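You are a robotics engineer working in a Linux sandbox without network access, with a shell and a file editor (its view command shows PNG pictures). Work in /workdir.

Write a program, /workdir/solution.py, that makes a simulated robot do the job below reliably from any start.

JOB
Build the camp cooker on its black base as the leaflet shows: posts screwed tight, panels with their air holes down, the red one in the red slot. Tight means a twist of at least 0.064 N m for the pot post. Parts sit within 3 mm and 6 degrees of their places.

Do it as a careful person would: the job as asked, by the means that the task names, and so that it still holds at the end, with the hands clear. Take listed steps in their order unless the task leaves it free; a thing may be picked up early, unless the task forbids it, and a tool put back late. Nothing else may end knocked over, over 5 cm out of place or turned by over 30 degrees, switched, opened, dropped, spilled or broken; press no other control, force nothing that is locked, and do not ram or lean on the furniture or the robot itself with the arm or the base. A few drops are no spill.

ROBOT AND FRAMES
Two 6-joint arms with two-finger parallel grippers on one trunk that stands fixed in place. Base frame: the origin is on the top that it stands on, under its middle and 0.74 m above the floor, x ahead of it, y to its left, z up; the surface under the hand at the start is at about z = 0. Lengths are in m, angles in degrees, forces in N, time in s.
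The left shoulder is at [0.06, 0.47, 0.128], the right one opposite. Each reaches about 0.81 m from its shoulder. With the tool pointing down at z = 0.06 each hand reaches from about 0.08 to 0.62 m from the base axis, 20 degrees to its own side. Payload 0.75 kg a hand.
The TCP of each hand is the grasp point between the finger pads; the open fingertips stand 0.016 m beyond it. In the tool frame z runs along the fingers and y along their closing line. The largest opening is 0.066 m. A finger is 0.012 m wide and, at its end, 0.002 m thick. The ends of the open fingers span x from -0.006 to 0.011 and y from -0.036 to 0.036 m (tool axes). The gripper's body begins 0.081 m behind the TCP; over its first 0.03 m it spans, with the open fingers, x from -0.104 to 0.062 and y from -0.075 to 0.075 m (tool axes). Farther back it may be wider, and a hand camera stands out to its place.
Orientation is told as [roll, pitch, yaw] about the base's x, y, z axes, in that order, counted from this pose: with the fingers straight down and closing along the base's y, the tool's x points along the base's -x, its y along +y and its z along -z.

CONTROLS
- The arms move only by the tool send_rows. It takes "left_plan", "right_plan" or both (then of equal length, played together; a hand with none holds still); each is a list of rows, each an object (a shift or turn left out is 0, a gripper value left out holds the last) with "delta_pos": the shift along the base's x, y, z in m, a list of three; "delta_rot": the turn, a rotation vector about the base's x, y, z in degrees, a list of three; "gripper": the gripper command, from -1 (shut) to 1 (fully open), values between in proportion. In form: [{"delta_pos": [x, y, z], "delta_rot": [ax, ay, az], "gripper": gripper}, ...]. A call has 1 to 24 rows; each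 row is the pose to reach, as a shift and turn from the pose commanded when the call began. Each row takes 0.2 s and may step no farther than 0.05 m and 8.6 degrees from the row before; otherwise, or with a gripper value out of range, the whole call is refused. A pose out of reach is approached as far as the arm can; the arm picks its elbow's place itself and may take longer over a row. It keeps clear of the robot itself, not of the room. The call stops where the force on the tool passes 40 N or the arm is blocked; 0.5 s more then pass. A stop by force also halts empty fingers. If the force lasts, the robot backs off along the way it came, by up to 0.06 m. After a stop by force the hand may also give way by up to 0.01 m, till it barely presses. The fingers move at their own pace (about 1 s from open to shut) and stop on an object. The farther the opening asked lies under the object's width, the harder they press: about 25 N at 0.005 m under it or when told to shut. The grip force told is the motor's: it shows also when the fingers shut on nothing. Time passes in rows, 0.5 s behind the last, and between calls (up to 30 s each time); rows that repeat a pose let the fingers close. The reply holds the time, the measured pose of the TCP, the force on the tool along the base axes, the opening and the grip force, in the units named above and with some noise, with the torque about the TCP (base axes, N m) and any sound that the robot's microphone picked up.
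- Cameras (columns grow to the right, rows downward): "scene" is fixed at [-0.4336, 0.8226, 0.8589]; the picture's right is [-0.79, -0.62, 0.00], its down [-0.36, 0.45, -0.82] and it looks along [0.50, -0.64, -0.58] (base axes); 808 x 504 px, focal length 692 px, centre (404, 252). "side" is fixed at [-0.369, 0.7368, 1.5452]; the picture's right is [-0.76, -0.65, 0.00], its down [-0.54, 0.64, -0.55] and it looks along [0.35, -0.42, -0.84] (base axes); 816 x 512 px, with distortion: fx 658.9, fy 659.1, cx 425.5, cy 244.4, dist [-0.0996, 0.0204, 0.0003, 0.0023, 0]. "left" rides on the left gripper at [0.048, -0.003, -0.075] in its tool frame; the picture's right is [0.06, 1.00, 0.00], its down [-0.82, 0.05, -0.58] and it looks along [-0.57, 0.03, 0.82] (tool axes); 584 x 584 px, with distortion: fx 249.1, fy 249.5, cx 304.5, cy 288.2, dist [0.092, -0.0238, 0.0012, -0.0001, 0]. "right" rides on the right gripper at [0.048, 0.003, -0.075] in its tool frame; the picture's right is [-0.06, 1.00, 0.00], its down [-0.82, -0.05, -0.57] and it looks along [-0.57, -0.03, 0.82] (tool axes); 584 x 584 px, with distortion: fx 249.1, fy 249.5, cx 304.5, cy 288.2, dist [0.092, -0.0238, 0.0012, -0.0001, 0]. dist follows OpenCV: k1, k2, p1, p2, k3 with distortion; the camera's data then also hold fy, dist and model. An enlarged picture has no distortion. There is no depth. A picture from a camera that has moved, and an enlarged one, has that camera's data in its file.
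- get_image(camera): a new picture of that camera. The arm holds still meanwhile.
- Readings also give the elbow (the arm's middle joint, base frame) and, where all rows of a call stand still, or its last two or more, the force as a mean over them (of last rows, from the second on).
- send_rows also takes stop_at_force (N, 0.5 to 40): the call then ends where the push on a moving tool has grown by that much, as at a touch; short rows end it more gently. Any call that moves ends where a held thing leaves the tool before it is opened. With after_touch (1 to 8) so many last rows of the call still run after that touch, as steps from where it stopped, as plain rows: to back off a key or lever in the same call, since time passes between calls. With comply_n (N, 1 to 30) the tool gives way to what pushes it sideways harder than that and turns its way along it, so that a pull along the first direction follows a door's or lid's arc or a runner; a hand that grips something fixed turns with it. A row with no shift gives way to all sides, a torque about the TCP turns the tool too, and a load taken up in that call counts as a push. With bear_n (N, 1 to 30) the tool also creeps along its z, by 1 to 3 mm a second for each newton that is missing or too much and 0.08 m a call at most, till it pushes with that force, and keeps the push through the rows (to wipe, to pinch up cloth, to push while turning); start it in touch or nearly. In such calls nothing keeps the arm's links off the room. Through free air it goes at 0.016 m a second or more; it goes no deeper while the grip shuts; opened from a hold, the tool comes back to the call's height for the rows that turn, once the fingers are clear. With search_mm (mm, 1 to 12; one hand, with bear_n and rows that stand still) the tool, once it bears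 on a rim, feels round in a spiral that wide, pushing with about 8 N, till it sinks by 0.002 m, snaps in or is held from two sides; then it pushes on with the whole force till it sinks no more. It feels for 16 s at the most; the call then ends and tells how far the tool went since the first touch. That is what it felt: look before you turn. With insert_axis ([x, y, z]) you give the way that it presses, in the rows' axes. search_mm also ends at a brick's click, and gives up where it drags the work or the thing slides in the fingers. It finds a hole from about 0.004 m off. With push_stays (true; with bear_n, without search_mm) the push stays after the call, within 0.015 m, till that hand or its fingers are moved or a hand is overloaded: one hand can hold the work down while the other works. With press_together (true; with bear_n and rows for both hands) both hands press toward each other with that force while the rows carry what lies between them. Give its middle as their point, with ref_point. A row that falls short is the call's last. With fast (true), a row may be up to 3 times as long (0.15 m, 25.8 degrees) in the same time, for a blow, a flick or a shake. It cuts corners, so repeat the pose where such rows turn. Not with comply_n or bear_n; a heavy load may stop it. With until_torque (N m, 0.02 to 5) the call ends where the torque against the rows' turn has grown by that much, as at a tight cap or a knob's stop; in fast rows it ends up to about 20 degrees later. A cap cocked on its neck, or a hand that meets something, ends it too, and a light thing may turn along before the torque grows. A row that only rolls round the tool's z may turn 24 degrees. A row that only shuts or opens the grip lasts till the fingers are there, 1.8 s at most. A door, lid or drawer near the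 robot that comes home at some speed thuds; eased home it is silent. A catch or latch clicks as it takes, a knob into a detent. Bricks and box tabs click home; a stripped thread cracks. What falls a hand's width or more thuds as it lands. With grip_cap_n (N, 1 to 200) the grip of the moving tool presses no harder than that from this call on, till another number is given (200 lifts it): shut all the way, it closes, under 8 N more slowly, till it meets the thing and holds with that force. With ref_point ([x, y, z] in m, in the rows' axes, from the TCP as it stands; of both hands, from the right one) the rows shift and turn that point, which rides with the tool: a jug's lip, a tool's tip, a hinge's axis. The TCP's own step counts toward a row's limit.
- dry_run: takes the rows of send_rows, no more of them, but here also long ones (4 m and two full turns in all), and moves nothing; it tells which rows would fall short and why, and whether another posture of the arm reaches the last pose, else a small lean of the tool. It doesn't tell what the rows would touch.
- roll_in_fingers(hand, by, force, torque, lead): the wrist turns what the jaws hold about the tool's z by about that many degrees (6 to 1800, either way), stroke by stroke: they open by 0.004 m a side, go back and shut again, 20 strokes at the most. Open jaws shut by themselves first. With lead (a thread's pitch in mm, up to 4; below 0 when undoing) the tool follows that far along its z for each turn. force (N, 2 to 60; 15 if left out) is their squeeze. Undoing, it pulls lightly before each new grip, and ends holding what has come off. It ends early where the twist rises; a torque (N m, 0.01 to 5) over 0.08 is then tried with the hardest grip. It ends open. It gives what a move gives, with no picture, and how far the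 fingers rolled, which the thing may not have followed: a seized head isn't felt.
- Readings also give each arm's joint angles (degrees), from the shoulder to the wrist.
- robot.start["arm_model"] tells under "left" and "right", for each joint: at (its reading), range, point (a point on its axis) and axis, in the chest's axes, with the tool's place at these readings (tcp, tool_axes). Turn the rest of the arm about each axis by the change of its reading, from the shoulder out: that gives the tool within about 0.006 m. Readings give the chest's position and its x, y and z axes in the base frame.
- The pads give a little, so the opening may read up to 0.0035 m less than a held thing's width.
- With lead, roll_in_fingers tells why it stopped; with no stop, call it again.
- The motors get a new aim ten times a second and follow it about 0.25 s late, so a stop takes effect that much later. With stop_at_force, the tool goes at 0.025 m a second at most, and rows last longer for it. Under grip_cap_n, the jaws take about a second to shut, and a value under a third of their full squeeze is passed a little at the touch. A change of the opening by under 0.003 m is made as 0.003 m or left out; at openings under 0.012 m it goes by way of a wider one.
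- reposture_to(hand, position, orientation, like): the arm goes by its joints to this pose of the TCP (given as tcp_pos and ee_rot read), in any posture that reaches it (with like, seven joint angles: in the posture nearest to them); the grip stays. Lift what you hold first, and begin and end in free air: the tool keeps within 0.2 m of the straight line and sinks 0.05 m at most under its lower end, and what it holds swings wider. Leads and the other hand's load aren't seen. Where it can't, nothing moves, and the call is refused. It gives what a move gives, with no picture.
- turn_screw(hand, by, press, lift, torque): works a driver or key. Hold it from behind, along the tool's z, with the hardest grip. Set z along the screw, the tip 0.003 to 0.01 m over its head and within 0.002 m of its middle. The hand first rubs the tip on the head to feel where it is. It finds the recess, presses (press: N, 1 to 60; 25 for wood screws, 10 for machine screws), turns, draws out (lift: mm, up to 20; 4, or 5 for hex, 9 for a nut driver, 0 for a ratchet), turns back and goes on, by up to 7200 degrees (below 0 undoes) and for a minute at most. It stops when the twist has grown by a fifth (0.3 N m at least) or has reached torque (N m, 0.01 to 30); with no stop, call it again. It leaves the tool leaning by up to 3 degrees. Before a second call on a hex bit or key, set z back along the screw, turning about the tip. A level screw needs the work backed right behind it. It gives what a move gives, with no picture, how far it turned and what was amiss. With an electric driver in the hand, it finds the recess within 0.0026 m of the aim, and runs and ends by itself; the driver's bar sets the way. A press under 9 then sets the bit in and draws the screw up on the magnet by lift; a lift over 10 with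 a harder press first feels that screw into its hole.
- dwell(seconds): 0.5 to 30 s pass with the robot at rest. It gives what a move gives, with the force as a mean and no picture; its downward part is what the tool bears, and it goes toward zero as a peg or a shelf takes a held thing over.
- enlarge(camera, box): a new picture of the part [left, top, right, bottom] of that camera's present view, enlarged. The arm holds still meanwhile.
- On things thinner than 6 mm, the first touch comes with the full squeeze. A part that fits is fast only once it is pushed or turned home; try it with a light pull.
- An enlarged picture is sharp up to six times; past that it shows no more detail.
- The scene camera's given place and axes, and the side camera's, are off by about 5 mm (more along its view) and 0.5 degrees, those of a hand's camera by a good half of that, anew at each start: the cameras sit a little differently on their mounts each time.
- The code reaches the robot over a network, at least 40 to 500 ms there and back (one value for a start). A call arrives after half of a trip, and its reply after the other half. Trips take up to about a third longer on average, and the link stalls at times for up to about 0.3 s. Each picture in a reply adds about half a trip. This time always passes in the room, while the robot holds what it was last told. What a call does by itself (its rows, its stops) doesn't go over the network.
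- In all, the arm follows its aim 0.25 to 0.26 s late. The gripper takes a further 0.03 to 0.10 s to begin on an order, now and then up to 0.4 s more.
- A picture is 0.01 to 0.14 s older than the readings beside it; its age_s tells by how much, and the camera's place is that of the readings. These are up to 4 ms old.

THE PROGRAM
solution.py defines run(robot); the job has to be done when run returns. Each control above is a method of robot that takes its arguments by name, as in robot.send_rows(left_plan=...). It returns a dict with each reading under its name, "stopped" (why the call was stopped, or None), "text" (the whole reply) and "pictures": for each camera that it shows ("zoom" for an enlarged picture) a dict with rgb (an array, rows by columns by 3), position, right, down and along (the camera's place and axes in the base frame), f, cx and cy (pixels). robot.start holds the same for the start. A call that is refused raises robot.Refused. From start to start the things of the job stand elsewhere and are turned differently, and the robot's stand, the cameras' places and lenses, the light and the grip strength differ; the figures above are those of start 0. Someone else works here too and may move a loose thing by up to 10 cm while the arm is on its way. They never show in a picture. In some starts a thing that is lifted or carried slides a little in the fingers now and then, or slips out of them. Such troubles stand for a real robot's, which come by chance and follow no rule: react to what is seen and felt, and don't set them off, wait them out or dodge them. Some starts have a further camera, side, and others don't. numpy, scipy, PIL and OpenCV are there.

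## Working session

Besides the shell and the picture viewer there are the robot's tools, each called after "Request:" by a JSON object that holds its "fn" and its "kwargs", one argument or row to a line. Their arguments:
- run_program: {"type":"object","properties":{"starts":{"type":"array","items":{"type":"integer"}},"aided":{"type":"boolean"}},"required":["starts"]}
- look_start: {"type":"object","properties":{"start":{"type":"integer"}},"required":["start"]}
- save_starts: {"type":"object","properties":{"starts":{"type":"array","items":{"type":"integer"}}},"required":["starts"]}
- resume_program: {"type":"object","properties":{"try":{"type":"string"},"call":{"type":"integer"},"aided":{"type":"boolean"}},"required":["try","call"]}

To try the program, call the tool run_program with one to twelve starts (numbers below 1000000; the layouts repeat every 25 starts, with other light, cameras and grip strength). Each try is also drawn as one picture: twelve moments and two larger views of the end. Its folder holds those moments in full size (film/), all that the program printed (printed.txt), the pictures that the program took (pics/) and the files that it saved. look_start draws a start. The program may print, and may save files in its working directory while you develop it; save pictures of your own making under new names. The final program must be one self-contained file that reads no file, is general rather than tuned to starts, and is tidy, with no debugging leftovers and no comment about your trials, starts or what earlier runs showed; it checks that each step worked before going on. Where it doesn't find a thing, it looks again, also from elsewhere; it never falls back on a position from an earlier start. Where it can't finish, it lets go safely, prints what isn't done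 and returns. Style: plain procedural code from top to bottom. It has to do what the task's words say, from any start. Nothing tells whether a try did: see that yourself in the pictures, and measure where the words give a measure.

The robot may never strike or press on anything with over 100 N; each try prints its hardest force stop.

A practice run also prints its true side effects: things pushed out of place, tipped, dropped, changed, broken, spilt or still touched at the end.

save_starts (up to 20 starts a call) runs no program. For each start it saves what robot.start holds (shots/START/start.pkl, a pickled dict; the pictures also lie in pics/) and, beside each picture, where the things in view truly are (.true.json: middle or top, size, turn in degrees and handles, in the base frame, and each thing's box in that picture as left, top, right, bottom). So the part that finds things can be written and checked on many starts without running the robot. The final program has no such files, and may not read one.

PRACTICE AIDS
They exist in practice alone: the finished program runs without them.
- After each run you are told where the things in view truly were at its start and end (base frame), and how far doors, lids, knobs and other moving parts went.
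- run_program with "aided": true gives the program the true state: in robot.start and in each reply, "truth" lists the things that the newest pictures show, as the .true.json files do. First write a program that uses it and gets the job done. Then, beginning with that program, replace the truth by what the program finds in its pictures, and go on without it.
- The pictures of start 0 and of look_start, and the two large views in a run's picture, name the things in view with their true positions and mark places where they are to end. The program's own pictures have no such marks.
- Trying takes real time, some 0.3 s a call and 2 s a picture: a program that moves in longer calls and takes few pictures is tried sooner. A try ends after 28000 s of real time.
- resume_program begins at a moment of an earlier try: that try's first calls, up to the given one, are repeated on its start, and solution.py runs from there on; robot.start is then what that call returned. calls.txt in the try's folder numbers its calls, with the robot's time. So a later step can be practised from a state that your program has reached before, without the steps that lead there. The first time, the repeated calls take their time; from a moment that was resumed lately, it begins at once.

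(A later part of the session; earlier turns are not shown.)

```bash
cd /workdir && cat src/30_see.py src/parts.py
```

```text
# ---------------------------------------------------------------- shapes
# An edge sample is a row: point (3), direction (3), and which side is brighter (+1, -1, or 0 for either).


def line(start, end, count, bright=0):
    start, end = np.array(start, float), np.array(end, float)
    points = start + (end - start) * ((np.arange(count) + 0.5) / count)[:, None]
    return np.c_[points, np.tile(unit(end - start), (count, 1)), np.full(count, bright)]


def circle(radius, z, count, centre=(0, 0), bright=0):
    a = 2 * np.pi * (np.arange(count) + 0.5) / count
    return np.c_[centre[0] + radius * np.cos(a), centre[1] + radius * np.sin(a), np.full(count, z),
                 -np.sin(a), np.cos(a), np.zeros(count), np.full(count, bright)]


def moved(pose, edges):
    return np.c_[apply(pose, edges[:, :3]), edges[:, 3:6] @ pose[:3, :3].T, edges[:, 6]]


def flanks(low, high, eye, count):
    """The two outline lines of a cone, given by (radius, z) at its ends, as seen from the eye."""
    radius_at_eye = low[0] + (high[0] - low[0]) * (eye[2] - low[1]) / (high[1] - low[1])
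    cosine = radius_at_eye / (np.hypot(eye[0], eye[1]) + 1e-9)
    if abs(cosine) >= 0.97:
        return np.zeros((0, 7))
    angles = bearing(eye) + np.array([1, -1]) * np.arccos(cosine)
    return np.concatenate([line(*[(r * np.cos(a), r * np.sin(a), z) for r, z in (low, high)], count) for a in angles])


def behind_hull(planes, points, eye):
    """Which points a convex solid hides from the eye."""
    height, rate = points @ planes[:, :3].T + planes[:, 3], (eye - points) @ planes[:, :3].T
    crossing = -height / np.where(np.abs(rate) < 1e-12, 1e-12, rate)
    enters = np.where(rate < 0, crossing, 0).max(1)
    leaves = np.where(rate >= 0, crossing, 1).min(1)
    return np.maximum(enters, 0.004) < leaves


def behind_lathe(profile, points, eye):
    """Which points a surface of revolution, given as (radius, z) corners, hides from the eye."""
    ray = eye - points
    hidden = np.zeros(len(points), bool)
    for (r0, z0), (r1, z1) in zip(profile[:-1], profile[1:]):
        if abs(z1 - z0) < 1e-9:
            t = (z0 - points[:, 2]) / (ray[:, 2] + 1e-12)
            radius = norm(points[:, :2] + t[:, None] * ray[:, :2], axis=1)
            hidden |= (t > 0.004) & (t < 1) & (radius > min(r0, r1)) & (radius < max(r0, r1))
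            continue
        slope = (r1 - r0) / (z1 - z0)
        radius, growth = r0 + slope * (points[:, 2] - z0), slope * ray[:, 2]
        a = (ray[:, :2] ** 2).sum(1) - growth ** 2 + 1e-15
        b = (points[:, :2] * ray[:, :2]).sum(1) - radius * growth
        square = b * b - a * ((points[:, :2] ** 2).sum(1) - radius ** 2)
        for side in (1, -1):
            t = (-b + side * np.sqrt(np.abs(square))) / a
            z = points[:, 2] + t * ray[:, 2]
            hidden |= (square > 1e-13) & (t > 0.004) & (t < 1) & (z > min(z0, z1)) & (z < max(z0, z1))
    return hidden


def shape(name, edges, profile=(), cones=(), hulls=(), handle=()):
    """A thing's marked edges, the cones and the round handle whose outlines show, and the solids that hide what lies behind."""
    return SimpleNamespace(name=name, edges=np.concatenate(edges), profile=np.array(profile) * MM, cones=np.array(cones) * MM,
                           hulls=[np.unique(ConvexHull(h).equations.round(7), axis=0) for h in hulls], handle=np.array(handle) * MM)


def hidden_by(thing, pose, points, eye):
    points, eye = apply(inv(pose), points), apply(inv(pose), eye)
    hidden = behind_lathe(thing.profile, points, eye)
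    for planes in thing.hulls:
        hidden |= behind_hull(planes, points, eye)
    return hidden


def own_edges(thing, eye):
    """The edge samples of a thing that show from an eye given in the thing's frame."""
    outline = [flanks(low, high, eye, max(3, int((high[1] - low[1]) / 0.003))) for low, high in thing.cones]
    for a, b in zip(thing.handle, thing.handle[1:]):
        aside = 0.003 * unit(np.cross(b - a, eye - a))
        outline += [line(a + aside, b + aside, 4), line(a - aside, b - aside, 4)]
    edges = np.concatenate([thing.edges] + outline)
    return edges[~hidden_by(thing, np.eye(4), edges[:, :3], eye)]


def finger_shape(side):
    """One finger, its pad at y = 0."""
    def at(*corners):
        return np.array(corners) * [MM, side * MM, MM]
    edges = [line(*at((7.5, 0.22, 16.63), (-1.0, 0.18, 16.59)), 10, -side),
             line(*at((8.29, 3.12, 16), (17.0, 21.3, -26.7)), 15, side),
             line(*at((-1.54, 0.18, 16.59), (-25.16, 6.82, -47.8)), 18, -side)]
    wedge = at((10.5, 0.6, 17.2), (-2.2, 0.6, 17.2), (10.5, 4, 17.2), (-2.2, 4, 17.2),
               (26, 5.5, -45), (-29, 6, -55), (22, 30, -42), (-29, 30, -55))
    root = at((29, 5.5, -45), (29, 38, -45), (36, 6, -56), (36, 38, -56), (-29, 6, -50), (-29, 38, -50),
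              (25, 6, -80), (25, 60, -80), (-29, 6, -80), (-29, 60, -80))
    return shape("finger", edges, hulls=[wedge, root])


def base_shape():
    """The base, its red slot toward -x: the bright tops of the slots, the pan's seat and the studs."""
    edges = [circle(0.03400, 0.0149, 48, bright=-1), circle(0.03685, 0.0149, 48, bright=1)]
    for k in range(6):
        slot = [line((x, -0.037, 0.022), (x, 0.037, 0.022), 14, bright)
                for x, bright in ((0.07234, -1), (0.07463, 1), (0.08139, -1), (0.08362, 1))]
        if k != 3:
            slot += [line((0.074, side * y, 0.022), (0.083, side * y, 0.022), 3, side * bright)
                     for y, bright in ((0.04057, 1), (0.04186, -1)) for side in (1, -1)]
        edges.append(moved(spin(k * 60 * DEG), np.concatenate(slot)))
    edges += [circle(0.002, 0.019, 8, spin(k * 120 * DEG)[:2, 0] * STUD_RADIUS, 1) for k in range(3)]
    return shape("base", edges)


STUD_RADIUS = 0.047
SLOT_RADIUS = 0.078
PLATE = 0.010
FINGERS = {side: finger_shape(side) for side in (1, -1)}
BASE = base_shape()

#PARTS

# ---------------------------------------------------------------- seeing


def pixels(view, points):
    """Picture coordinates of points given in the camera's frame."""
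    depth = np.maximum(points[..., 2], 1e-3)
    x, y = points[..., 0] / depth, points[..., 1] / depth
    if view.dist is not None:
        k1, k2, p1, p2, k3 = view.dist
        r = np.minimum(x * x + y * y, 3.0)
        grow = 1 + r * (k1 + r * (k2 + r * k3))
        x, y = x * grow + 2 * p1 * x * y + p2 * (r + 2 * x * x), y * grow + p1 * (r + 2 * y * y) + 2 * p2 * x * y
    return np.stack([view.fx * x + view.cx, view.fy * y + view.cy], -1)


def in_picture(view, spots, margin=4):
    return np.all((spots > margin) & (spots < np.array(view.image.shape[1::-1]) - 1 - margin), axis=-1)


def sample(image, spots, border=cv2.BORDER_CONSTANT):
    spots = np.clip(spots, -9999, 9999).astype(np.float32)
    return cv2.remap(image, spots[..., 0], spots[..., 1], cv2.INTER_LINEAR, borderMode=border)


def redness(view, points):
    colour = np.median(sample(view.image, pixels(view, apply(inv(view.camera), points))[None])[0], 0)
    return (colour[0] - colour[1]) / (colour[0] + 20)


def tool_in_picture(arm, picture):
    """The tool's reading at the time of a picture. The camera's place has offsets of its own, which are learnt on the way."""
    tool = reported_camera(picture) @ inv(arm.mount)
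    slopes = np.c_[np.eye(3), tool[:3, :3]]
    arm.squares += slopes.T @ slopes
    arm.products += slopes.T @ gap(tool, reported_tool(cell.reading, arm.hand)).reshape(2, 3).T
    move, swing = (slopes @ np.linalg.solve(arm.squares, arm.products)).T
    return frame(turn(swing) @ tool[:3, :3], tool[:3, 3] + move)


def make_view(arm, picture):
    exact = solve_joints(arm, tool_in_picture(arm, picture), arm.joints, nominal=True)
    arm.joints = arm.joints if exact is None else exact
    view = SimpleNamespace(
        arm=arm, joints=arm.joints.copy(), opening=arm.opening, slopes={},
        image=cv2.GaussianBlur(picture["rgb"].astype(np.float32), (0, 0), 0.7), dist=picture.get("dist"),
        fx=picture["f"], fy=picture.get("fy", picture["f"]), cx=picture["cx"] - 0.5, cy=picture["cy"] - 0.5)
    place_view(view)
    return view


def place_view(view):
    view.tool = true_tool(view.arm, view.joints)
    view.camera = view.tool @ true_mount(view.arm)


def look(arm, points=None, margin=12):
    """A picture from the hand's camera, enlarged round the points if they are given."""
    if points is not None:
        points = apply(inv(true_tool(arm) @ true_mount(arm)), points)
        spots = pixels(arm.lens, points)
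        size = arm.lens.image.shape[0]
        low, high = np.clip(spots.min(0) - margin, 0, size), np.clip(spots.max(0) + margin, 0, size)
        half = max((high - low).max() / 2, size / 11, arm.lens.fx * 0.048 / norm(points.mean(0)))
        if half < 0.45 * size:
            centre = np.clip((low + high) / 2, half, size - half)
            box = np.r_[centre - half, centre + half].tolist()
            return make_view(arm, cell.robot.enlarge(camera=arm.hand, box=box)["pictures"]["zoom"])
    return make_view(arm, cell.robot.get_image(camera=arm.hand)["pictures"][arm.hand])


def in_the_way(view, points, thing, pose):
    """Which world points on a thing at this pose are hidden by the fingers or by the other parts."""
    others = [(FINGERS[side], view.tool @ shift(y=side * view.opening / 2)) for side in (1, -1)]
    for part in cell.parts:
        place = pose_of(part)
        if place is not None and (part.thing is not thing or norm(place[:3, 3] - pose[:3, 3]) > 0.025):
            others.append((part.thing, place))
    hidden = np.zeros(len(points), bool)
    for other, place in others:
        hidden |= hidden_by(other, place, points, view.camera[:3, 3])
    return hidden


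def pose_of(part):
    """A part's pose in the world, whether it lies loose, is held or sits on the base; None if it is not known."""
    if part.pose is None or part.carrier is None:
        return part.pose
    return (cell.base if part.carrier == "base" else true_tool(getattr(cell, part.carrier))) @ part.pose


def floor_under(point):
    return MAT + PLATE * (norm((point - cell.base[:3, 3])[:2]) < 0.095)


def showing(view, thing, pose):
    """The edge samples of a thing at this pose that the view should show."""
    edges = own_edges(thing, apply(inv(pose), view.camera[:3, 3]))
    points = apply(pose, edges[:, :3])
    seen = in_picture(view, pixels(view, apply(inv(view.camera), points)))
    if thing.name != "finger":
        seen &= ~in_the_way(view, points, thing, pose)
    if thing.name.endswith("panel") and tilt_of(pose) < 30 * DEG:
        seen &= points[:, 2] > floor_under(pose[:3, 3]) + 0.013
    return edges[seen]


def edge_spots(view, poses, edges):
    """Places and normals in the picture of edge samples, for one pose or a stack of poses."""
    to_camera = inv(view.camera) @ poses
    axes = np.swapaxes(to_camera[..., :3, :3], -1, -2)
    points = edges[:, :3] @ axes + to_camera[..., None, :3, 3]
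    spots = pixels(view, points)
    along = unit(pixels(view, points + 1e-4 * edges[:, 3:6] @ axes) - spots)
    return spots, np.stack([along[..., 1], -along[..., 0]], -1)


def nearest_edges(view, spots, normals, bright, reach):
    """How far along each normal the picture has an edge; NaN where it has none."""
    steps = np.arange(-reach - 1, reach + 1.01, 0.5)
    across = spots[:, None] + steps[:, None] * normals[:, None]
    along = (normals[:, ::-1] * [-1.5, 1.5])[:, None]
    profile = sum(sample(view.image, across + k * along, cv2.BORDER_REPLICATE) for k in (-1, 0, 1)) / 3
    change, steps = profile[:, 2:] - profile[:, :-2], steps[1:-1]
    strength = np.sqrt((change ** 2).mean(2)) * (bright[:, None] * change.mean(2) >= 0)
    before, here, after = strength[:, :-2], strength[:, 1:-1], strength[:, 2:]
    merit = ((here >= after) & (here > before) & (here > 2.5)) * np.sqrt(here) * np.exp(-1.4 * (steps[1:-1] / reach) ** 2)
    best = np.arange(len(spots)), merit.argmax(1)
    refined = 0.25 * (before[best] - after[best]) / np.minimum(before[best] - 2 * here[best] + after[best], -1e-6)
    return np.where(merit[best] > 0, steps[1:-1][best[1]] + refined, np.nan)


def fit_pose(views, thing, pose, doubt, reaches=(8, 5, 3, 2), prior=None, pivot=np.eye(4)):
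    """Draws a thing's edges onto those in the views. doubt is the spread round the prior, in the pivot's axes."""
    anchor, back = (pose if prior is None else prior) @ pivot, inv(pivot)
    x, information = untwist(inv(anchor) @ pose @ pivot), np.diag(doubt ** -2.0)
    misses, expected = np.zeros(0), 0
    for reach in reaches:
        pose, matches, expected = anchor @ twist(x) @ back, [], 0
        for view in views:
            edges = showing(view, thing, pose)
            expected += len(edges)
            if len(edges):
                spots, normals = edge_spots(view, pose, edges)
                offsets = nearest_edges(view, spots, normals, edges[:, 6], reach)
                found = np.isfinite(offsets)
                matches.append((view, edges[found, :3], (spots + offsets[:, None] * normals)[found], normals[found]))
        if sum(len(match[1]) for match in matches) < 6:
            return SimpleNamespace(pose=pose, share=0.0, count=0, covariance=np.diag(doubt ** 2))

        def errors(y):
            trial = anchor @ twist(y) @ back
            return np.concatenate([((pixels(view, apply(inv(view.camera) @ trial, points)) - goals) * normals).sum(1)
                                   for view, points, goals, normals in matches])
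        misses, slopes = jacobian(errors, x)
        step = np.zeros(6)
        for scale in np.geomspace(reach, max(0.5, reach / 6), 6):
            weights = 1 / (1 + ((misses + slopes @ step) / scale) ** 2) ** 2
            information = slopes.T @ (slopes * weights[:, None]) + np.diag(doubt ** -2.0)
            step = -np.linalg.solve(information, slopes.T @ (weights * misses) + x / doubt ** 2)
        x, misses = x + step, misses + slopes @ step
    count = int((np.abs(misses) < 0.6 * reaches[-1]).sum())
    return SimpleNamespace(pose=anchor @ twist(x) @ back, share=count / expected, count=count, covariance=inv(information))


def slope_map(view, blur):
    """Per pixel, the colour slope of the channel that changes most, levelled off toward length one."""
    if blur not in view.slopes:
        image = cv2.GaussianBlur(view.image, (0, 0), blur)
        dx, dy = cv2.Sobel(image, cv2.CV_32F, 1, 0) * blur / 8, cv2.Sobel(image, cv2.CV_32F, 0, 1) * blur / 8
        channel = (dx * dx + dy * dy).argmax(2)[..., None]
        slope = np.dstack([np.take_along_axis(d, channel, 2) for d in (dx, dy)])
        view.slopes[blur] = slope / (norm(slope, axis=2, keepdims=True) + 5)
    return view.slopes[blur]


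def agreement(view, poses, edges, blur):
    """For each of a stack of poses, how well the picture's slopes cross the edges (0 to 1)."""
    spots, normals = edge_spots(view, poses, edges)
    slopes = sample(slope_map(view, blur), spots)
    crossing = (slopes * normals).sum(-1)
    either = np.abs(crossing) - np.abs((slopes * normals[..., ::-1] * [1, -1]).sum(-1))
    return np.where(edges[:, 6] == 0, either, crossing * edges[:, 6]).mean(-1)


def search_pose(views, thing, pose, span, blur=1.5, tries=2000, pivot=np.eye(4)):
    """The pose within the span, in the pivot's axes, whose edges agree best with the views."""
    shown = [(view, showing(view, thing, pose)) for view in views]
    shown = [(view, moved(inv(pivot), edges[::len(edges) // 130 + 1])) for view, edges in shown if len(edges)]
    trials = np.r_[np.zeros((1, 6)), dice.uniform(-1, 1, (tries, 6)) * span]
    for scatter in (0.2, 0.12, 0.07, 0.04, 0.02, 0.0):
        poses = np.tile(np.eye(4), (len(trials), 1, 1))
        poses[:, :3, :3], poses[:, :3, 3] = Rotation.from_rotvec(trials[:, 3:]).as_matrix(), trials[:, :3]
        merit = sum((len(edges) * agreement(view, pose @ pivot @ poses, edges, blur) for view, edges in shown),
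                    np.zeros(len(trials)))
        best = trials[np.argsort(-merit, kind="stable")[:15]]
        trials = np.r_[best, np.repeat(best, 30, 0) + dice.normal(size=(450, 6)) * span * scatter]
    return pose @ pivot @ twist(best[0]) @ inv(pivot)



def lathe(name, circles, profile, cones, handle=()):
    """A round part from its marked circles, its cross-section and the cones that show an outline, in millimetres."""
    edges = [circle(r * MM, z * MM, int(12 + r)) for r, z in circles]
    return shape(name, edges, profile, cones, handle=handle)


def ring_shape():
    edges, tabs = [circle(0.056, 0.0038, 60), circle(0.028, 0.0038, 40)], []
    for k in range(3):
        edges.append(circle(0.0037, 0.0038, 14, spin(k * 120 * DEG)[:2, 0] * STUD_RADIUS))
        tab = [line((x, -0.01, 0.022), (x, 0.01, 0.022), 6) for x in (0.0505, 0.0531)]
        tab += [line((x, y, 0.005), (x, y, 0.021), 4) for x in (0.0505, 0.0531) for y in (-0.01, 0.01)]
        place = spin((60 + k * 120) * DEG)
        edges.append(moved(place, np.concatenate(tab)))
        tabs.append(apply(place, [(x, y, z) for x in (0.0506, 0.053) for y in (-0.0099, 0.0099) for z in (0, 0.0219)]))
    return shape("ring", edges, [(28.1, 3.7), (55.9, 3.7)], hulls=tabs)


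def panel_shape(name, height):
    """A panel in its xz plane. Seen edge-on it is placed by the short edges across its corners, so these weigh much."""
    outline = np.array([(-38, 0, 0), (-38, 0, height - 5), (-33, 0, height), (33, 0, height), (38, 0, height - 5), (38, 0, 0)]) * MM
    half = np.array([0, MM, 0])
    edges = [line(a + side * half, b + side * half, count)
             for a, b, count in zip(outline, outline[1:], (8, 2, 14, 2, 8)) for side in (1, -1)]
    edges += [line(corner - 0.6 * half, corner + 0.6 * half, 8) for corner in outline]
    core = (outline - [0, 0, height * MM / 2]) * 0.997 + [0, 0, height * MM / 2]
    return shape(name, edges, hulls=[np.r_[core - 0.9 * half, core + 0.9 * half]])


POST = lathe("post", [(7.45, 0), (7.45, 11), (7.27, 70), (1.8, 83)],
             [(0, 0), (7.35, 0), (7.35, 69.5), (7.17, 69.9), (2.9, 69.9), (2.9, 80), (1.7, 82.9), (0, 82.9)],
             [((7.45, 0), (7.45, 69.5)), ((3, 70), (3, 80))])
PAN = lathe("pan", [(33.6, 2.4), (33.6, 16), (32.3, 16), (32.3, 2.4)],
            [(0, 2.3), (33.5, 2.3), (33.5, 15.9), (32.4, 15.9), (32.4, 2.3)], [((33.6, 2.4), (33.6, 16))])
STOVE = lathe("stove", [(29.2, 5.5), (29.2, 25.3), (23.5, 43.8), (19.1, 39)],
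              [(0, 0), (25, 0), (29.1, 5.5), (29.1, 25.3), (28, 31), (22, 41), (22.5, 43.5), (21.9, 43.5), (19.4, 38.9), (0, 38.9)],
              [((29.2, 5.5), (29.2, 25.3))])
COVER = lathe("cover", [(18.5, 1.9), (6, 1.9), (5.35, 17)],
              [(0, 0), (18.4, 0), (18.4, 1.8), (5.9, 1.8), (5.9, 16), (0, 16)], [((6, 1.9), (6, 16))])
RING = ring_shape()
TALL_PANEL = panel_shape("tall panel", 85)
RED_PANEL = panel_shape("red panel", 45)
POT = lathe("pot", [(41, 1), (41, 70), (39.5, 70), (39.5, 2)],
            [(0, 1.9), (40.9, 0.9), (40.9, 69.9), (39.6, 69.9), (39.6, 1.9)], [((41, 1), (41, 70))],
            [(-43, 0, 58.5), (-53, 0, 59), (-61, 0, 55), (-66, 0, 47), (-66.5, 0, 38)])
LID = lathe("lid", [(43, 10), (8.5, 13.5), (7.8, 30)],
            [(0, 0), (38, 0), (38, 8), (42.9, 8), (42.9, 9.9), (8.4, 13.4), (8.4, 29), (0, 29)], [((8.5, 13.5), (8.5, 29))])
```

```bash
cd /workdir && cat src/40_cal.py src/50_plan.py src/55_find.py
```

```text
# ---------------------------------------------------------------- calibration


def recalibrate(arm):
    """Fits the arm's unknowns to its sightings of the base and of its own fingers; the first arm also places the base."""
    def base_at(x):
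        return cell.base @ shift(*x[24:26]) @ spin(x[26]) if len(x) > 24 else cell.base

    def errors(x):
        mount, base = true_mount(arm, x[:24]), base_at(x)
        parts = [x[:24] / arm.doubt, untwist(inv(arm.mount_seen.pose) @ arm.mount @ inv(mount)) @ arm.mount_seen.weight]
        for seen in arm.sightings:
            camera = true_tool(arm, seen.joints, x[:24], seen.torques) @ mount
            miss = untwist(inv(seen.base) @ inv(camera) @ base) @ seen.weight
            parts.append(miss / (1 + miss @ miss / 60) ** 0.25 if len(arm.sightings) > 4 else miss)
        return np.concatenate(parts)
    x = np.r_[arm.unknowns, np.zeros(3 if arm.sightings and not cell.anchored else 0)]
    for _ in range(15):
        values, slopes = jacobian(errors, x)
        step = np.linalg.lstsq(slopes, values, rcond=None)[0]
        x = x - step
        if np.abs(step).max() < 1e-4:
            break
    arm.unknowns, cell.base = x[:24], base_at(x)


def weight_of(fit, floor):
    return np.linalg.cholesky(inv(fit.covariance + np.diag(floor ** 2)))


def calibrate_mount(arm):
    """Finds how the camera sits on the hand from the fingers at two openings."""
    views = []
    for width in (0.03, WIDEST):
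        set_opening(arm, width)
        set_opening(arm, width)
        view = look(arm, apply(true_tool(arm), [(0, y, z) for y in (-0.04, 0.04) for z in (-0.015, 0.03)]))
        view.camera = arm.mount
        edges = [moved(shift(y=side * width / 2), FINGERS[side].edges) for side in (1, -1)]
        views.append((view, shape("finger", edges)))
    pose, doubt = np.eye(4), spread(3, 0.25)
    for view, fingers in views:
        if view is views[0][0]:
            pose = search_pose([view], fingers, pose, spread(8, 6, 9, 0, 0, 0), blur=3)
        fit = fit_pose([view], fingers, pose, doubt, prior=np.eye(4))
        pose = fit.pose
        if fit.share > 0.6:
            arm.mount_seen = SimpleNamespace(pose=fit.pose, weight=weight_of(fit, spread(0.15, 0.02)))
    if arm.mount_seen is None:
        raise Trouble("the %s camera does not show its fingers" % arm.hand)
    recalibrate(arm)


def top_view(view, centre, z, half, step=MM):
    """The picture as it would look from straight above on the plane at height z; rows run along x."""
    offsets = np.arange(-half, half + step / 2, step)
    x, y = np.meshgrid(centre[0] + offsets, centre[1] + offsets, indexing="ij")
    points = np.stack([x, y, np.full_like(x, z)], -1)
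    return sample(view.image, pixels(view, apply(inv(view.camera), points))), points


def find_base(view):
    """The base anywhere under the camera, as this view's uncalibrated place has it; None if it is not there."""
    image, points = top_view(view, view.tool[:2, 3], MAT + 0.02, 0.3)
    ridges = cv2.morphologyEx(image.max(2), cv2.MORPH_TOPHAT, np.ones((7, 7), np.uint8))
    ridges = cv2.GaussianBlur(ridges / (ridges + 25), (0, 0), 1.5)
    candidates = []
    for angle in np.arange(-30, 30, 3) * DEG:
        pattern = np.zeros((201, 201), np.float32)
        marks = np.round(apply(spin(angle), BASE.edges[:, :3]) / MM).astype(int) + 100
        pattern[marks[:, 0], marks[:, 1]] = 1
        match = cv2.matchTemplate(ridges, cv2.GaussianBlur(pattern, (0, 0), 2.5), cv2.TM_CCOEFF)
        _, merit, _, (column, row) = cv2.minMaxLoc(match)
        candidates.append((merit, angle, row + 100, column + 100))
    _, angle, row, column = max(candidates)
    pose = shift(*points[row, column, :2], MAT) @ spin(angle)
    pose = search_pose([view], BASE, pose, spread(8, 8, 16, 8, 8, 4), tries=6000)
    slot = line((-SLOT_RADIUS, -0.03, 0.02), (-SLOT_RADIUS, 0.03, 0.02), 20)[:, :3]
    reds = [redness(view, apply(pose @ spin(k * 60 * DEG), slot)) for k in range(6)]
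    pose = pose @ spin(np.argmax(reds) * 60 * DEG)
    fit = fit_pose([view], BASE, pose, spread(10, 4), reaches=(4, 3, 2, 2))
    return fit if fit.share > 0.6 and fit.count > 150 and max(reds) > 0.25 else None


def note_sighting(view, fit):
    arm = view.arm
    arm.sightings.append(SimpleNamespace(joints=view.joints, torques=weight_torques(arm, view.joints),
                                         base=inv(view.camera) @ fit.pose, weight=weight_of(fit, spread(0.12, 0.04))))
    recalibrate(arm)
    place_view(view)


def base_outline():
    return apply(cell.base, circle(0.092, 0.02, 12)[:, :3])


def viewpoint(target, heading, distance, lean=0.0, bank=0.0):
    """A hand pose from which the target shows in the middle of the picture's free half."""
    pose = hand_pose((0, 0, 0), heading, lean, bank)
    return shift(*(target - apply(pose, [0.048 - 0.1 * distance, 0, distance - 0.075]))) @ pose


def within_reach(arm, pose, pivot, elbow=32):
    """The pose, swung about the pivot toward the shoulder or away from it as little as the arm needs."""
    axis = np.cross([0, 0, 1], unit((pivot - arm.shoulder) * [1, 1, 0]))
    for angle in sorted(range(-50, 31, 2), key=abs):
        swung = shift(*pivot) @ frame(turn(axis * angle * DEG)) @ shift(*-pivot) @ pose
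        if posture(arm, swung, elbow) is not None:
            return swung
    raise Trouble("the %s hand cannot reach %s" % (arm.hand, pivot.round(3)))


def locate_base(arm):
    """Looks for the base from above, and sets the world frame by it if that is not yet done."""
    side = np.sign(arm.shoulder[1])
    first = np.array([0.33, 0.0, MAT]) if cell.base is None else cell.base[:3, 3]
    for offset in ((0, 0), (0.03, 0.08 * side), (-0.06, 0), (0.06, 0), (0, -0.08 * side), (0, 0.18 * side)):
        target = first + np.r_[offset, 0]
        travel(arm, within_reach(arm, viewpoint(target, bearing(target - arm.shoulder), 0.32), target))
        view = look(arm)
        fit = find_base(view)
        if fit is not None:
            if cell.base is None:
                middle = apply(fit.pose, [0, 0, 0.02])
                cell.base = shift(middle[0], middle[1], MAT) @ spin(bearing(fit.pose[:3, 0]))
            return note_sighting(view, fit)
    raise Trouble("the base was not found")


def calibrate_arm(arm):
    """Sights the base from several postures to learn where the hand really is."""
    if cell.anchored:
        arm.doubt[:6] = spread(15, 15, 4, 0.8, 0.8, 1.5)
    calibrate_mount(arm)
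    locate_base(arm)
    side = np.sign(arm.shoulder[1])
    for heading, distance, lean, bank in ((0, 0.2, 10, 0), (60, 0.22, 0, 10), (120, 0.24, 0, 15), (30, 0.32, 40, 0),
                                          (-30, 0.3, 40, 0), (-60, 0.22, 5, -10), (-120, 0.24, 0, -15)):
        centre = apply(cell.base, [0, 0, 0.02])
        pose = viewpoint(centre, bearing(centre - arm.shoulder) + side * heading * DEG, distance, lean * DEG, side * bank * DEG)
        travel(arm, within_reach(arm, pose, centre))
        view = look(arm, base_outline(), margin=25 if len(arm.sightings) < 4 else 8)
        guess = search_pose([view], BASE, cell.base, spread(14, 14, 10, 3, 3, 3) / len(arm.sightings) ** 0.5, blur=2, tries=4000)
        fit = fit_pose([view], BASE, guess, spread(10, 4), reaches=(5, 3, 2, 2))
        if fit.share > 0.6:
            note_sighting(view, fit)
    if len(arm.sightings) < 5:
        raise Trouble("the %s camera saw too little of the base" % arm.hand)
    cell.anchored = True


# ---------------------------------------------------------------- grips


def pinch(point, heading=0.0, lean=0.0):
    """The tool's pose that has the middle of its pads on the point (millimetres, degrees)."""
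    return hand_pose(np.array(point) * MM, heading * DEG, lean * DEG) @ shift(*-PAD)


def handling(thing, turns, grips, footprint, width, clear, entry, slack=4.0, squeeze=200):
    """How a kind of part is handled; lengths are in millimetres.

    turns: in how many turns about its axis it looks the same. grips: (tool pose, cost) in its frame.
    footprint: upright bars (end, end, radius, top) that enclose it. width, clear: the opening that holds it and the one
    that passes round it. entry: how far above its seat it first meets it. slack: how far beside its seat it may be let go.
    """
    vars(thing).update(turns=turns, grips=grips, width=width * MM, clear=clear * MM, entry=entry * MM, slack=slack * MM,
                       squeeze=squeeze, top=footprint[0][3] * MM, height=max(bar[3] for bar in footprint) * MM,
                       footprint=[(np.r_[a, top] * MM, np.r_[b, top] * MM, r * MM) for a, b, r, top in footprint])


def disc(radius, top):
    return (0, 0), (0, 0), radius, top


def leaning(z, leans, offsets=(0,)):
    return [(pinch((x, 0, z), 0, lean), 0.06 * abs(lean) + 0.1 * abs(x)) for lean in leans for x in offsets]


def wall_grips(radius, z, azimuths, leans):
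    return [(spin(azimuth * DEG) @ pinch((radius, 0, z), heading, lean), 0.08 * abs(lean))
            for azimuth in azimuths for heading in (90, -90) for lean in leans]


TABS = [(*apply(spin(k * DEG), [(52, -9, 0), (52, 9, 0)])[:, :2], 1.5, 22) for k in (60, 180, 300)]
handling(POST, 24, leaning(56, (0, 10, 16, 22, 30)), [disc(7.5, 70), disc(3, 83)], width=14.5, clear=36, entry=5.5)
handling(PAN, 72, wall_grips(33, 11.5, [0], (-5, 0, 5)), [disc(34, 16)], width=1.3, clear=18, entry=4.5, slack=2.2)
handling(STOVE, 24, leaning(23, (-18, -12, 0, 12, 18)), [disc(29.5, 44)], width=58, clear=66, entry=14, slack=1.5, squeeze=12)
handling(COVER, 24, leaning(11, (0, 10, 20)), [disc(18.5, 2), disc(6, 17)], width=12, clear=26, entry=5, slack=1.8)
handling(RING, 3, wall_grips(51.8, 13.5, [60], (-12, 0, 12)), [disc(56, 4)] + TABS, width=2.6, clear=18, entry=13.5)
handling(TALL_PANEL, 2, leaning(77, (0, 10, 20, 30)), [((-37, 0), (37, 0), 1.2, 85)], width=2, clear=22, entry=12)
handling(RED_PANEL, 2, leaning(40, (0, 10, 20, 30), (0, -10, -20)), [((-37, 0), (37, 0), 1.2, 45)], width=2, clear=18, entry=8)
handling(POT, 1, wall_grips(40.3, 58, range(-120, 121, 30), (-12, 0, 12)), [disc(41, 70), ((-41, 0), (-67, 0), 3, 62)],
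         width=1.5, clear=20, entry=19, slack=1.4)
handling(LID, 24, leaning(23, (0, 15, 25, 35)), [disc(43, 12), disc(8.5, 30)], width=17, clear=36, entry=8)
BASE.footprint = [(np.array([0, 0, 0.011]), np.array([0, 0, 0.011]), 0.1)] + [
    (*apply(spin(k * 60 * DEG), [(SLOT_RADIUS, -0.037, 0.022), (SLOT_RADIUS, 0.037, 0.022)]), 0.006) for k in range(6)]


def hand_points(opening):
    """Points all over the fingers, the gripper's body and its camera, in the tool's frame."""
    levels = np.array([(16.6, -1.5, 9, 2), (0, -7, 12, 8), (-20, -15, 17, 19), (-40, -23, 22, 27), (-48, -26, 30, 28),
                       (-60, -29, 33, 29)]) * MM
    points = []
    for z in np.linspace(levels[-1, 0], levels[0, 0], 14):
        low, high, thick = (np.interp(-z, -levels[:, 0], levels[:, k]) for k in (1, 2, 3))
        points += [(x, side * (opening / 2 + y), z) for x in np.linspace(low, high, 7) for y in np.linspace(0, thick, 4)
                   for side in (1, -1)]
    body = [(x, y, z) for x in np.linspace(-0.104, 0.08, 8) for y in np.linspace(-0.075, 0.075, 6) for z in (-0.081, -0.14)]
    camera = [(0.048 + x, y, -0.072) for x in (-0.015, 0, 0.015) for y in (-0.018, 0, 0.018)]
    return np.array(points + body + camera)


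def obstacles(but=None):
    """The upright bars that enclose the known parts, the held one and this one left out."""
    placed = [(part.thing, pose_of(part)) for part in cell.parts
              if part is not but and part.pose is not None and part.carrier in (None, "base")]
    placed.append((BASE, cell.base))
    return [(apply(pose, a), apply(pose, b), r) for thing, pose in placed for a, b, r in thing.footprint]


def clearances(points, bars):
    """How near the points come to the robot's trunk and to each bar."""
    rooms = [norm(points[:, :2], axis=1).min() - TRUNK]
    for a, b, radius in bars:
        along, offsets = (b - a)[:2], points[:, :2] - a[:2]
        offsets = offsets - np.clip(offsets @ along / (along @ along + 1e-12), 0, 1)[:, None] * along
        rooms.append(np.maximum(np.hypot(*offsets.T) - radius, points[:, 2] - max(a[2], b[2])).min())
    return np.array(rooms)


def awkwardness(arm, tool, points, bars):
    """A cost of working at this pose: a stretched arm, little room, a far-turned wrist."""
    wrist = apply(tool, [0, 0, -0.2]) + [0, 0, 0.035] - arm.shoulder
    stretch = max(0.0, norm(wrist) - 0.572) / 0.01
    if stretch > 3.5:
        return np.inf
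    crowding = np.exp(np.minimum(-clearances(apply(tool, points), bars) / 0.004, 4)).sum()
    return stretch ** 2 + 12 * crowding + abs(wrap(bearing(-tool[:3, 0]) - bearing(wrist))) / np.pi


def best_turn(arm, thing, pose, grip, points, bars):
    """Among the turns in which the thing looks the same, the pose that suits the grip best, and its cost."""
    bars = [bar for bar in bars if norm((bar[0] - pose[:3, 3])[:2]) < 0.16 + bar[2]]
    poses = [pose @ spin(2 * np.pi * k / thing.turns) for k in range(thing.turns)]
    costs = [awkwardness(arm, option @ grip, points, bars) for option in poses]
    for k in np.argsort(costs)[:12]:
        if costs[k] < np.inf and all(posture(arm, shift(z=z) @ poses[k] @ grip) is not None for z in (0, 0.035)):
            return poses[k], costs[k]
    return pose, np.inf


def plan_move(part, seat, arms):
    """The arm and grip that take the part from where it is to the seat (base frame), or None."""
    thing, bars, plans = part.thing, obstacles(but=part), []
    taking, leaving = hand_points(thing.clear), hand_points(min(thing.width + 0.008, WIDEST))
    for arm in arms:
        for grip, cost in thing.grips:
            start, first = best_turn(arm, thing, pose_of(part), grip, taking, bars)
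            if first < np.inf:
                end, second = best_turn(arm, thing, cell.base @ seat, grip, leaving, bars)
                plans.append(SimpleNamespace(arm=arm, grip=grip, start=start, seat=inv(cell.base) @ end, cost=cost + first + second))
    return min((plan for plan in plans if plan.cost < np.inf), key=lambda plan: plan.cost, default=None)


def plan_wedge(part, seat):
    """The arm and the grip, by the fingertips and a little askew, for the top of a panel that stands in its slot."""
    bars, points, plans = obstacles(but=part), hand_points(part.thing.clear), []
    for lean, bank, x in itertools.product(range(-30, 31, 10), range(-16, 17, 8), (0, -20)):
        grip = hand_pose((x * MM, 0, part.thing.top - 0.002), 6 * DEG, lean * DEG, bank * DEG) @ shift(*-PAD)
        for arm in cell.arms:
            pose, cost = best_turn(arm, part.thing, cell.base @ seat, grip, points, bars)
            cost += 0.06 * abs(lean) + 0.4 * abs(bank) + 0.1 * abs(x)
            plans.append(SimpleNamespace(arm=arm, grip=grip, seat=inv(cell.base) @ pose, cost=cost))
    if min(plan.cost for plan in plans) == np.inf:
        raise Trouble("no hand can reach the %s in its slot" % part.thing.name)
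    return min(plans, key=lambda plan: plan.cost)


def aloft(arm, tool):
    """The pose raised till the hand and what it holds pass over everything."""
    points = [apply(part.pose, part.thing.edges[:, :3] * [1, 1, 0]) for part in cell.parts if part.carrier == arm.hand]
    points = apply(tool, np.concatenate(points + [[(0, 0, TIP)]]))
    lowest = points[points[:, 2].argmin()]
    tops = [max(a[2], b[2]) for a, b, _ in obstacles()] if cell.base is not None else []
    rise = max(0.0, max(tops + [MAT + TALL_PANEL.height]) + 0.02 - lowest[2])
    raised = shift(z=rise) @ tool
    return raised if posture(arm, raised) is not None else within_reach(arm, raised, lowest + [0, 0, rise], elbow=22)


def carry(arm, goal):
    """Goes up, across and down to the goal."""
    here = true_tool(arm)
    if norm(gap(here, goal)[:2]) < 0.015 and norm(gap(here, goal)[3:]) < 20 * DEG:
        return travel(arm, goal)
    stops = [stop for stop, end in ((aloft(arm, here), here), (aloft(arm, goal), goal)) if stop[2, 3] > end[2, 3] + 0.003]
    travel(arm, *stops, goal)


def park(arm):
    side = np.sign(arm.shoulder[1])
    carry(arm, hand_pose((0.30, 0.36 * side, 0.22), -side * 30 * DEG))


def take_turn(arm):
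    """Gets the other arm out of this one's way."""
    for other in cell.arms:
        if other is not arm and true_tool(other)[1, 3] * np.sign(other.shoulder[1]) < 0.3:
            park(other)


# ---------------------------------------------------------------- finding the parts

BENCH = (0.08, 0.5), (-0.47, 0.52)


def panel_sketch(panel, bright, half):
    """A panel from afar: its top edge shines as a broad stripe."""
    edges = [line((-0.033, side * half, panel.top), (0.033, side * half, panel.top), 20, -side * bright) for side in (1, -1)]
    edges += [line((x, 0, 0.014), (x, 0, panel.top - 0.005), 10) for x in (-0.038, 0.038)]
    return shape(panel.name, edges)


SKETCHES = {"tall panel": panel_sketch(TALL_PANEL, 1, 0.003), "red panel": panel_sketch(RED_PANEL, 0, 0.002)}


def nearest_views(views, point, count):
    """The views that have the point in their picture, the nearest first."""
    views = [view for view in views if in_picture(view, pixels(view, apply(inv(view.camera), point)), -30)]
    return sorted(views, key=lambda view: norm(view.camera[:3, 3] - point))[:count]


def scan(views, thing, centre, reach):
    """Upright poses within reach of the centre at which the views show edges like the thing's, the best first."""
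    sketch, side, found = SKETCHES.get(thing.name, thing), 0.048, []
    grid = np.array([(x, y, 0) for x in np.arange(0, side, 0.004) for y in np.arange(0, side, 0.004)])
    for corner in [(x, y, MAT) for x in np.arange(*BENCH[0], side) for y in np.arange(*BENCH[1], side)]:
        middle = corner + grid.mean(0)
        near = nearest_views(views, middle, 4) if norm((middle - centre)[:2]) < reach else []
        for yaw in np.arange(0, 180, 10) * DEG if thing.turns == 2 else [0.0]:
            poses, merit = np.tile(spin(yaw), (len(grid), 1, 1)), np.zeros(len(grid))
            poses[:, :3, 3] = corner + grid
            for view in near:
                edges = own_edges(sketch, apply(spin(-yaw), view.camera[:3, 3] - middle))
                merit += np.maximum(agreement(view, poses, edges[::len(edges) // 40 + 1], 1.6), 0) ** 2
            found += [(merit[k], poses[k]) for k in np.argsort(-merit)[:4] if merit[k] > 0]
    return [pose for _, pose in sorted(found, key=lambda entry: -entry[0])]


def likeness(views, thing, pose):
    """How well the views bear the pose out, from 0 to 1."""
    if thing.turns == 2:
        top_edge = apply(pose, line((-0.03, 0, thing.top - 0.002), (0.03, 0, thing.top - 0.002), 15)[:, :3])
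        if (max(redness(view, top_edge) for view in views) > 0.4) != (thing is RED_PANEL):
            return 0.0
    shown = [(view, showing(view, thing, pose)) for view in views]
    total = sum(len(edges) * agreement(view, pose[None], edges, 0.8)[0] for view, edges in shown if len(edges))
    return total / (sum(len(edges) for _, edges in shown) + 15)


def examine(views, thing, pose):
    """Works a rough pose out fully. Gives its likeness and the pose."""
    views, pivot = nearest_views(views, pose[:3, 3], 3), shift(z=thing.top)
    if not views:
        return 0.0, pose
    span = spread(18, 5, 3, 7, 2, 7) if thing.turns == 2 else spread(7, 7, 9, *[7 if thing.top > 0.04 else 16] * 2, 0)
    pose = search_pose(views, thing, pose, span, 1.3, 3000, pivot)
    if thing.turns in (1, 3):
        turned = [pose @ spin(yaw) for yaw in np.arange(0, 360 / thing.turns, 3) * DEG]
        pose = max(turned, key=lambda option: likeness(views, thing, option))
    pose = fit_pose(views, thing, pose, loose_doubt(thing), (3, 2, 2), pivot=pivot).pose
    return likeness(views, thing, pose), pose


def loose_doubt(thing):
    return spread(4, 4, 3, 4, 4, 4 if thing.turns < 6 else 0.01)


def is_free(thing, pose):
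    """Whether a thing at this pose would stand clear of the base and of the parts already known."""
    a, b, radius = thing.footprint[0]
    return clearances(apply(pose, np.linspace(a, b, 5)) * [1, 1, 0], obstacles()).min() > max(radius - 0.012, 0.008)


def find(views, thing, centre=np.zeros(3), reach=1.0):
    """Gives poses to the missing parts of one kind, as far as the views show them."""
    missing = [part for part in cell.parts if part.thing is thing and part.pose is None]
    rough, examined = scan(views, thing, centre, reach) if missing else [], {}
    for part in missing:
        chosen = []
        for k, pose in enumerate(rough):
            if len(chosen) < 6 and all(norm(pose[:2, 3] - rough[j][:2, 3]) > 0.025 for j in chosen) and is_free(thing, pose):
                chosen.append(k)
        examined.update({k: examine(views, thing, rough[k]) for k in chosen if k not in examined})
        merit, pose = max((entry for entry in examined.values() if is_free(thing, entry[1])), key=lambda entry: entry[0], default=(0, None))
        if merit < (0.3 if thing is POST or thing.turns == 2 else 0.38):
            return
        if thing.turns == 2:
            top = apply(pose, [0, 0, thing.top])
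            pose = shift(top[0], top[1], MAT) @ spin(bearing(pose[:3, 0]))
        part.pose, part.carrier = pose, None


def look_down(arm, spot, swing=0.0):
    """A wide picture of the mat round the spot."""
    target = np.r_[spot[:2], MAT]
    carry(arm, within_reach(arm, viewpoint(target, bearing(target - arm.shoulder) + swing, 0.32, -10 * DEG), target))
    return look(arm)


def survey(arm, swing=0.0):
    """Pictures of this arm's half of the mat."""
    side = np.sign(arm.shoulder[1])
    take_turn(arm)
    set_opening(arm, WIDEST)
    return [look_down(arm, (x, y * side), swing) for x, y in ((0.2, 0.08), (0.36, 0.15), (0.36, 0.34), (0.19, 0.34))]


def look_for(part, spot):
    """Looks for a part round the spot where it was last, then all over the mat from new sides."""
    part.pose, part.carrier = None, None
    if spot is not None:
        arm = min(cell.arms, key=lambda arm: norm(arm.shoulder - spot))
        take_turn(arm)
        set_opening(arm, WIDEST)
        find([look_down(arm, spot, swing * DEG) for swing in (-40, 40)], part.thing, spot, 0.17)
    for swing in (25, -25):
        if part.pose is None:
            find([view for arm in cell.arms for view in survey(arm, swing * DEG)], part.thing)
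    if part.pose is None:
        raise Trouble("the %s was not found" % part.thing.name)
```

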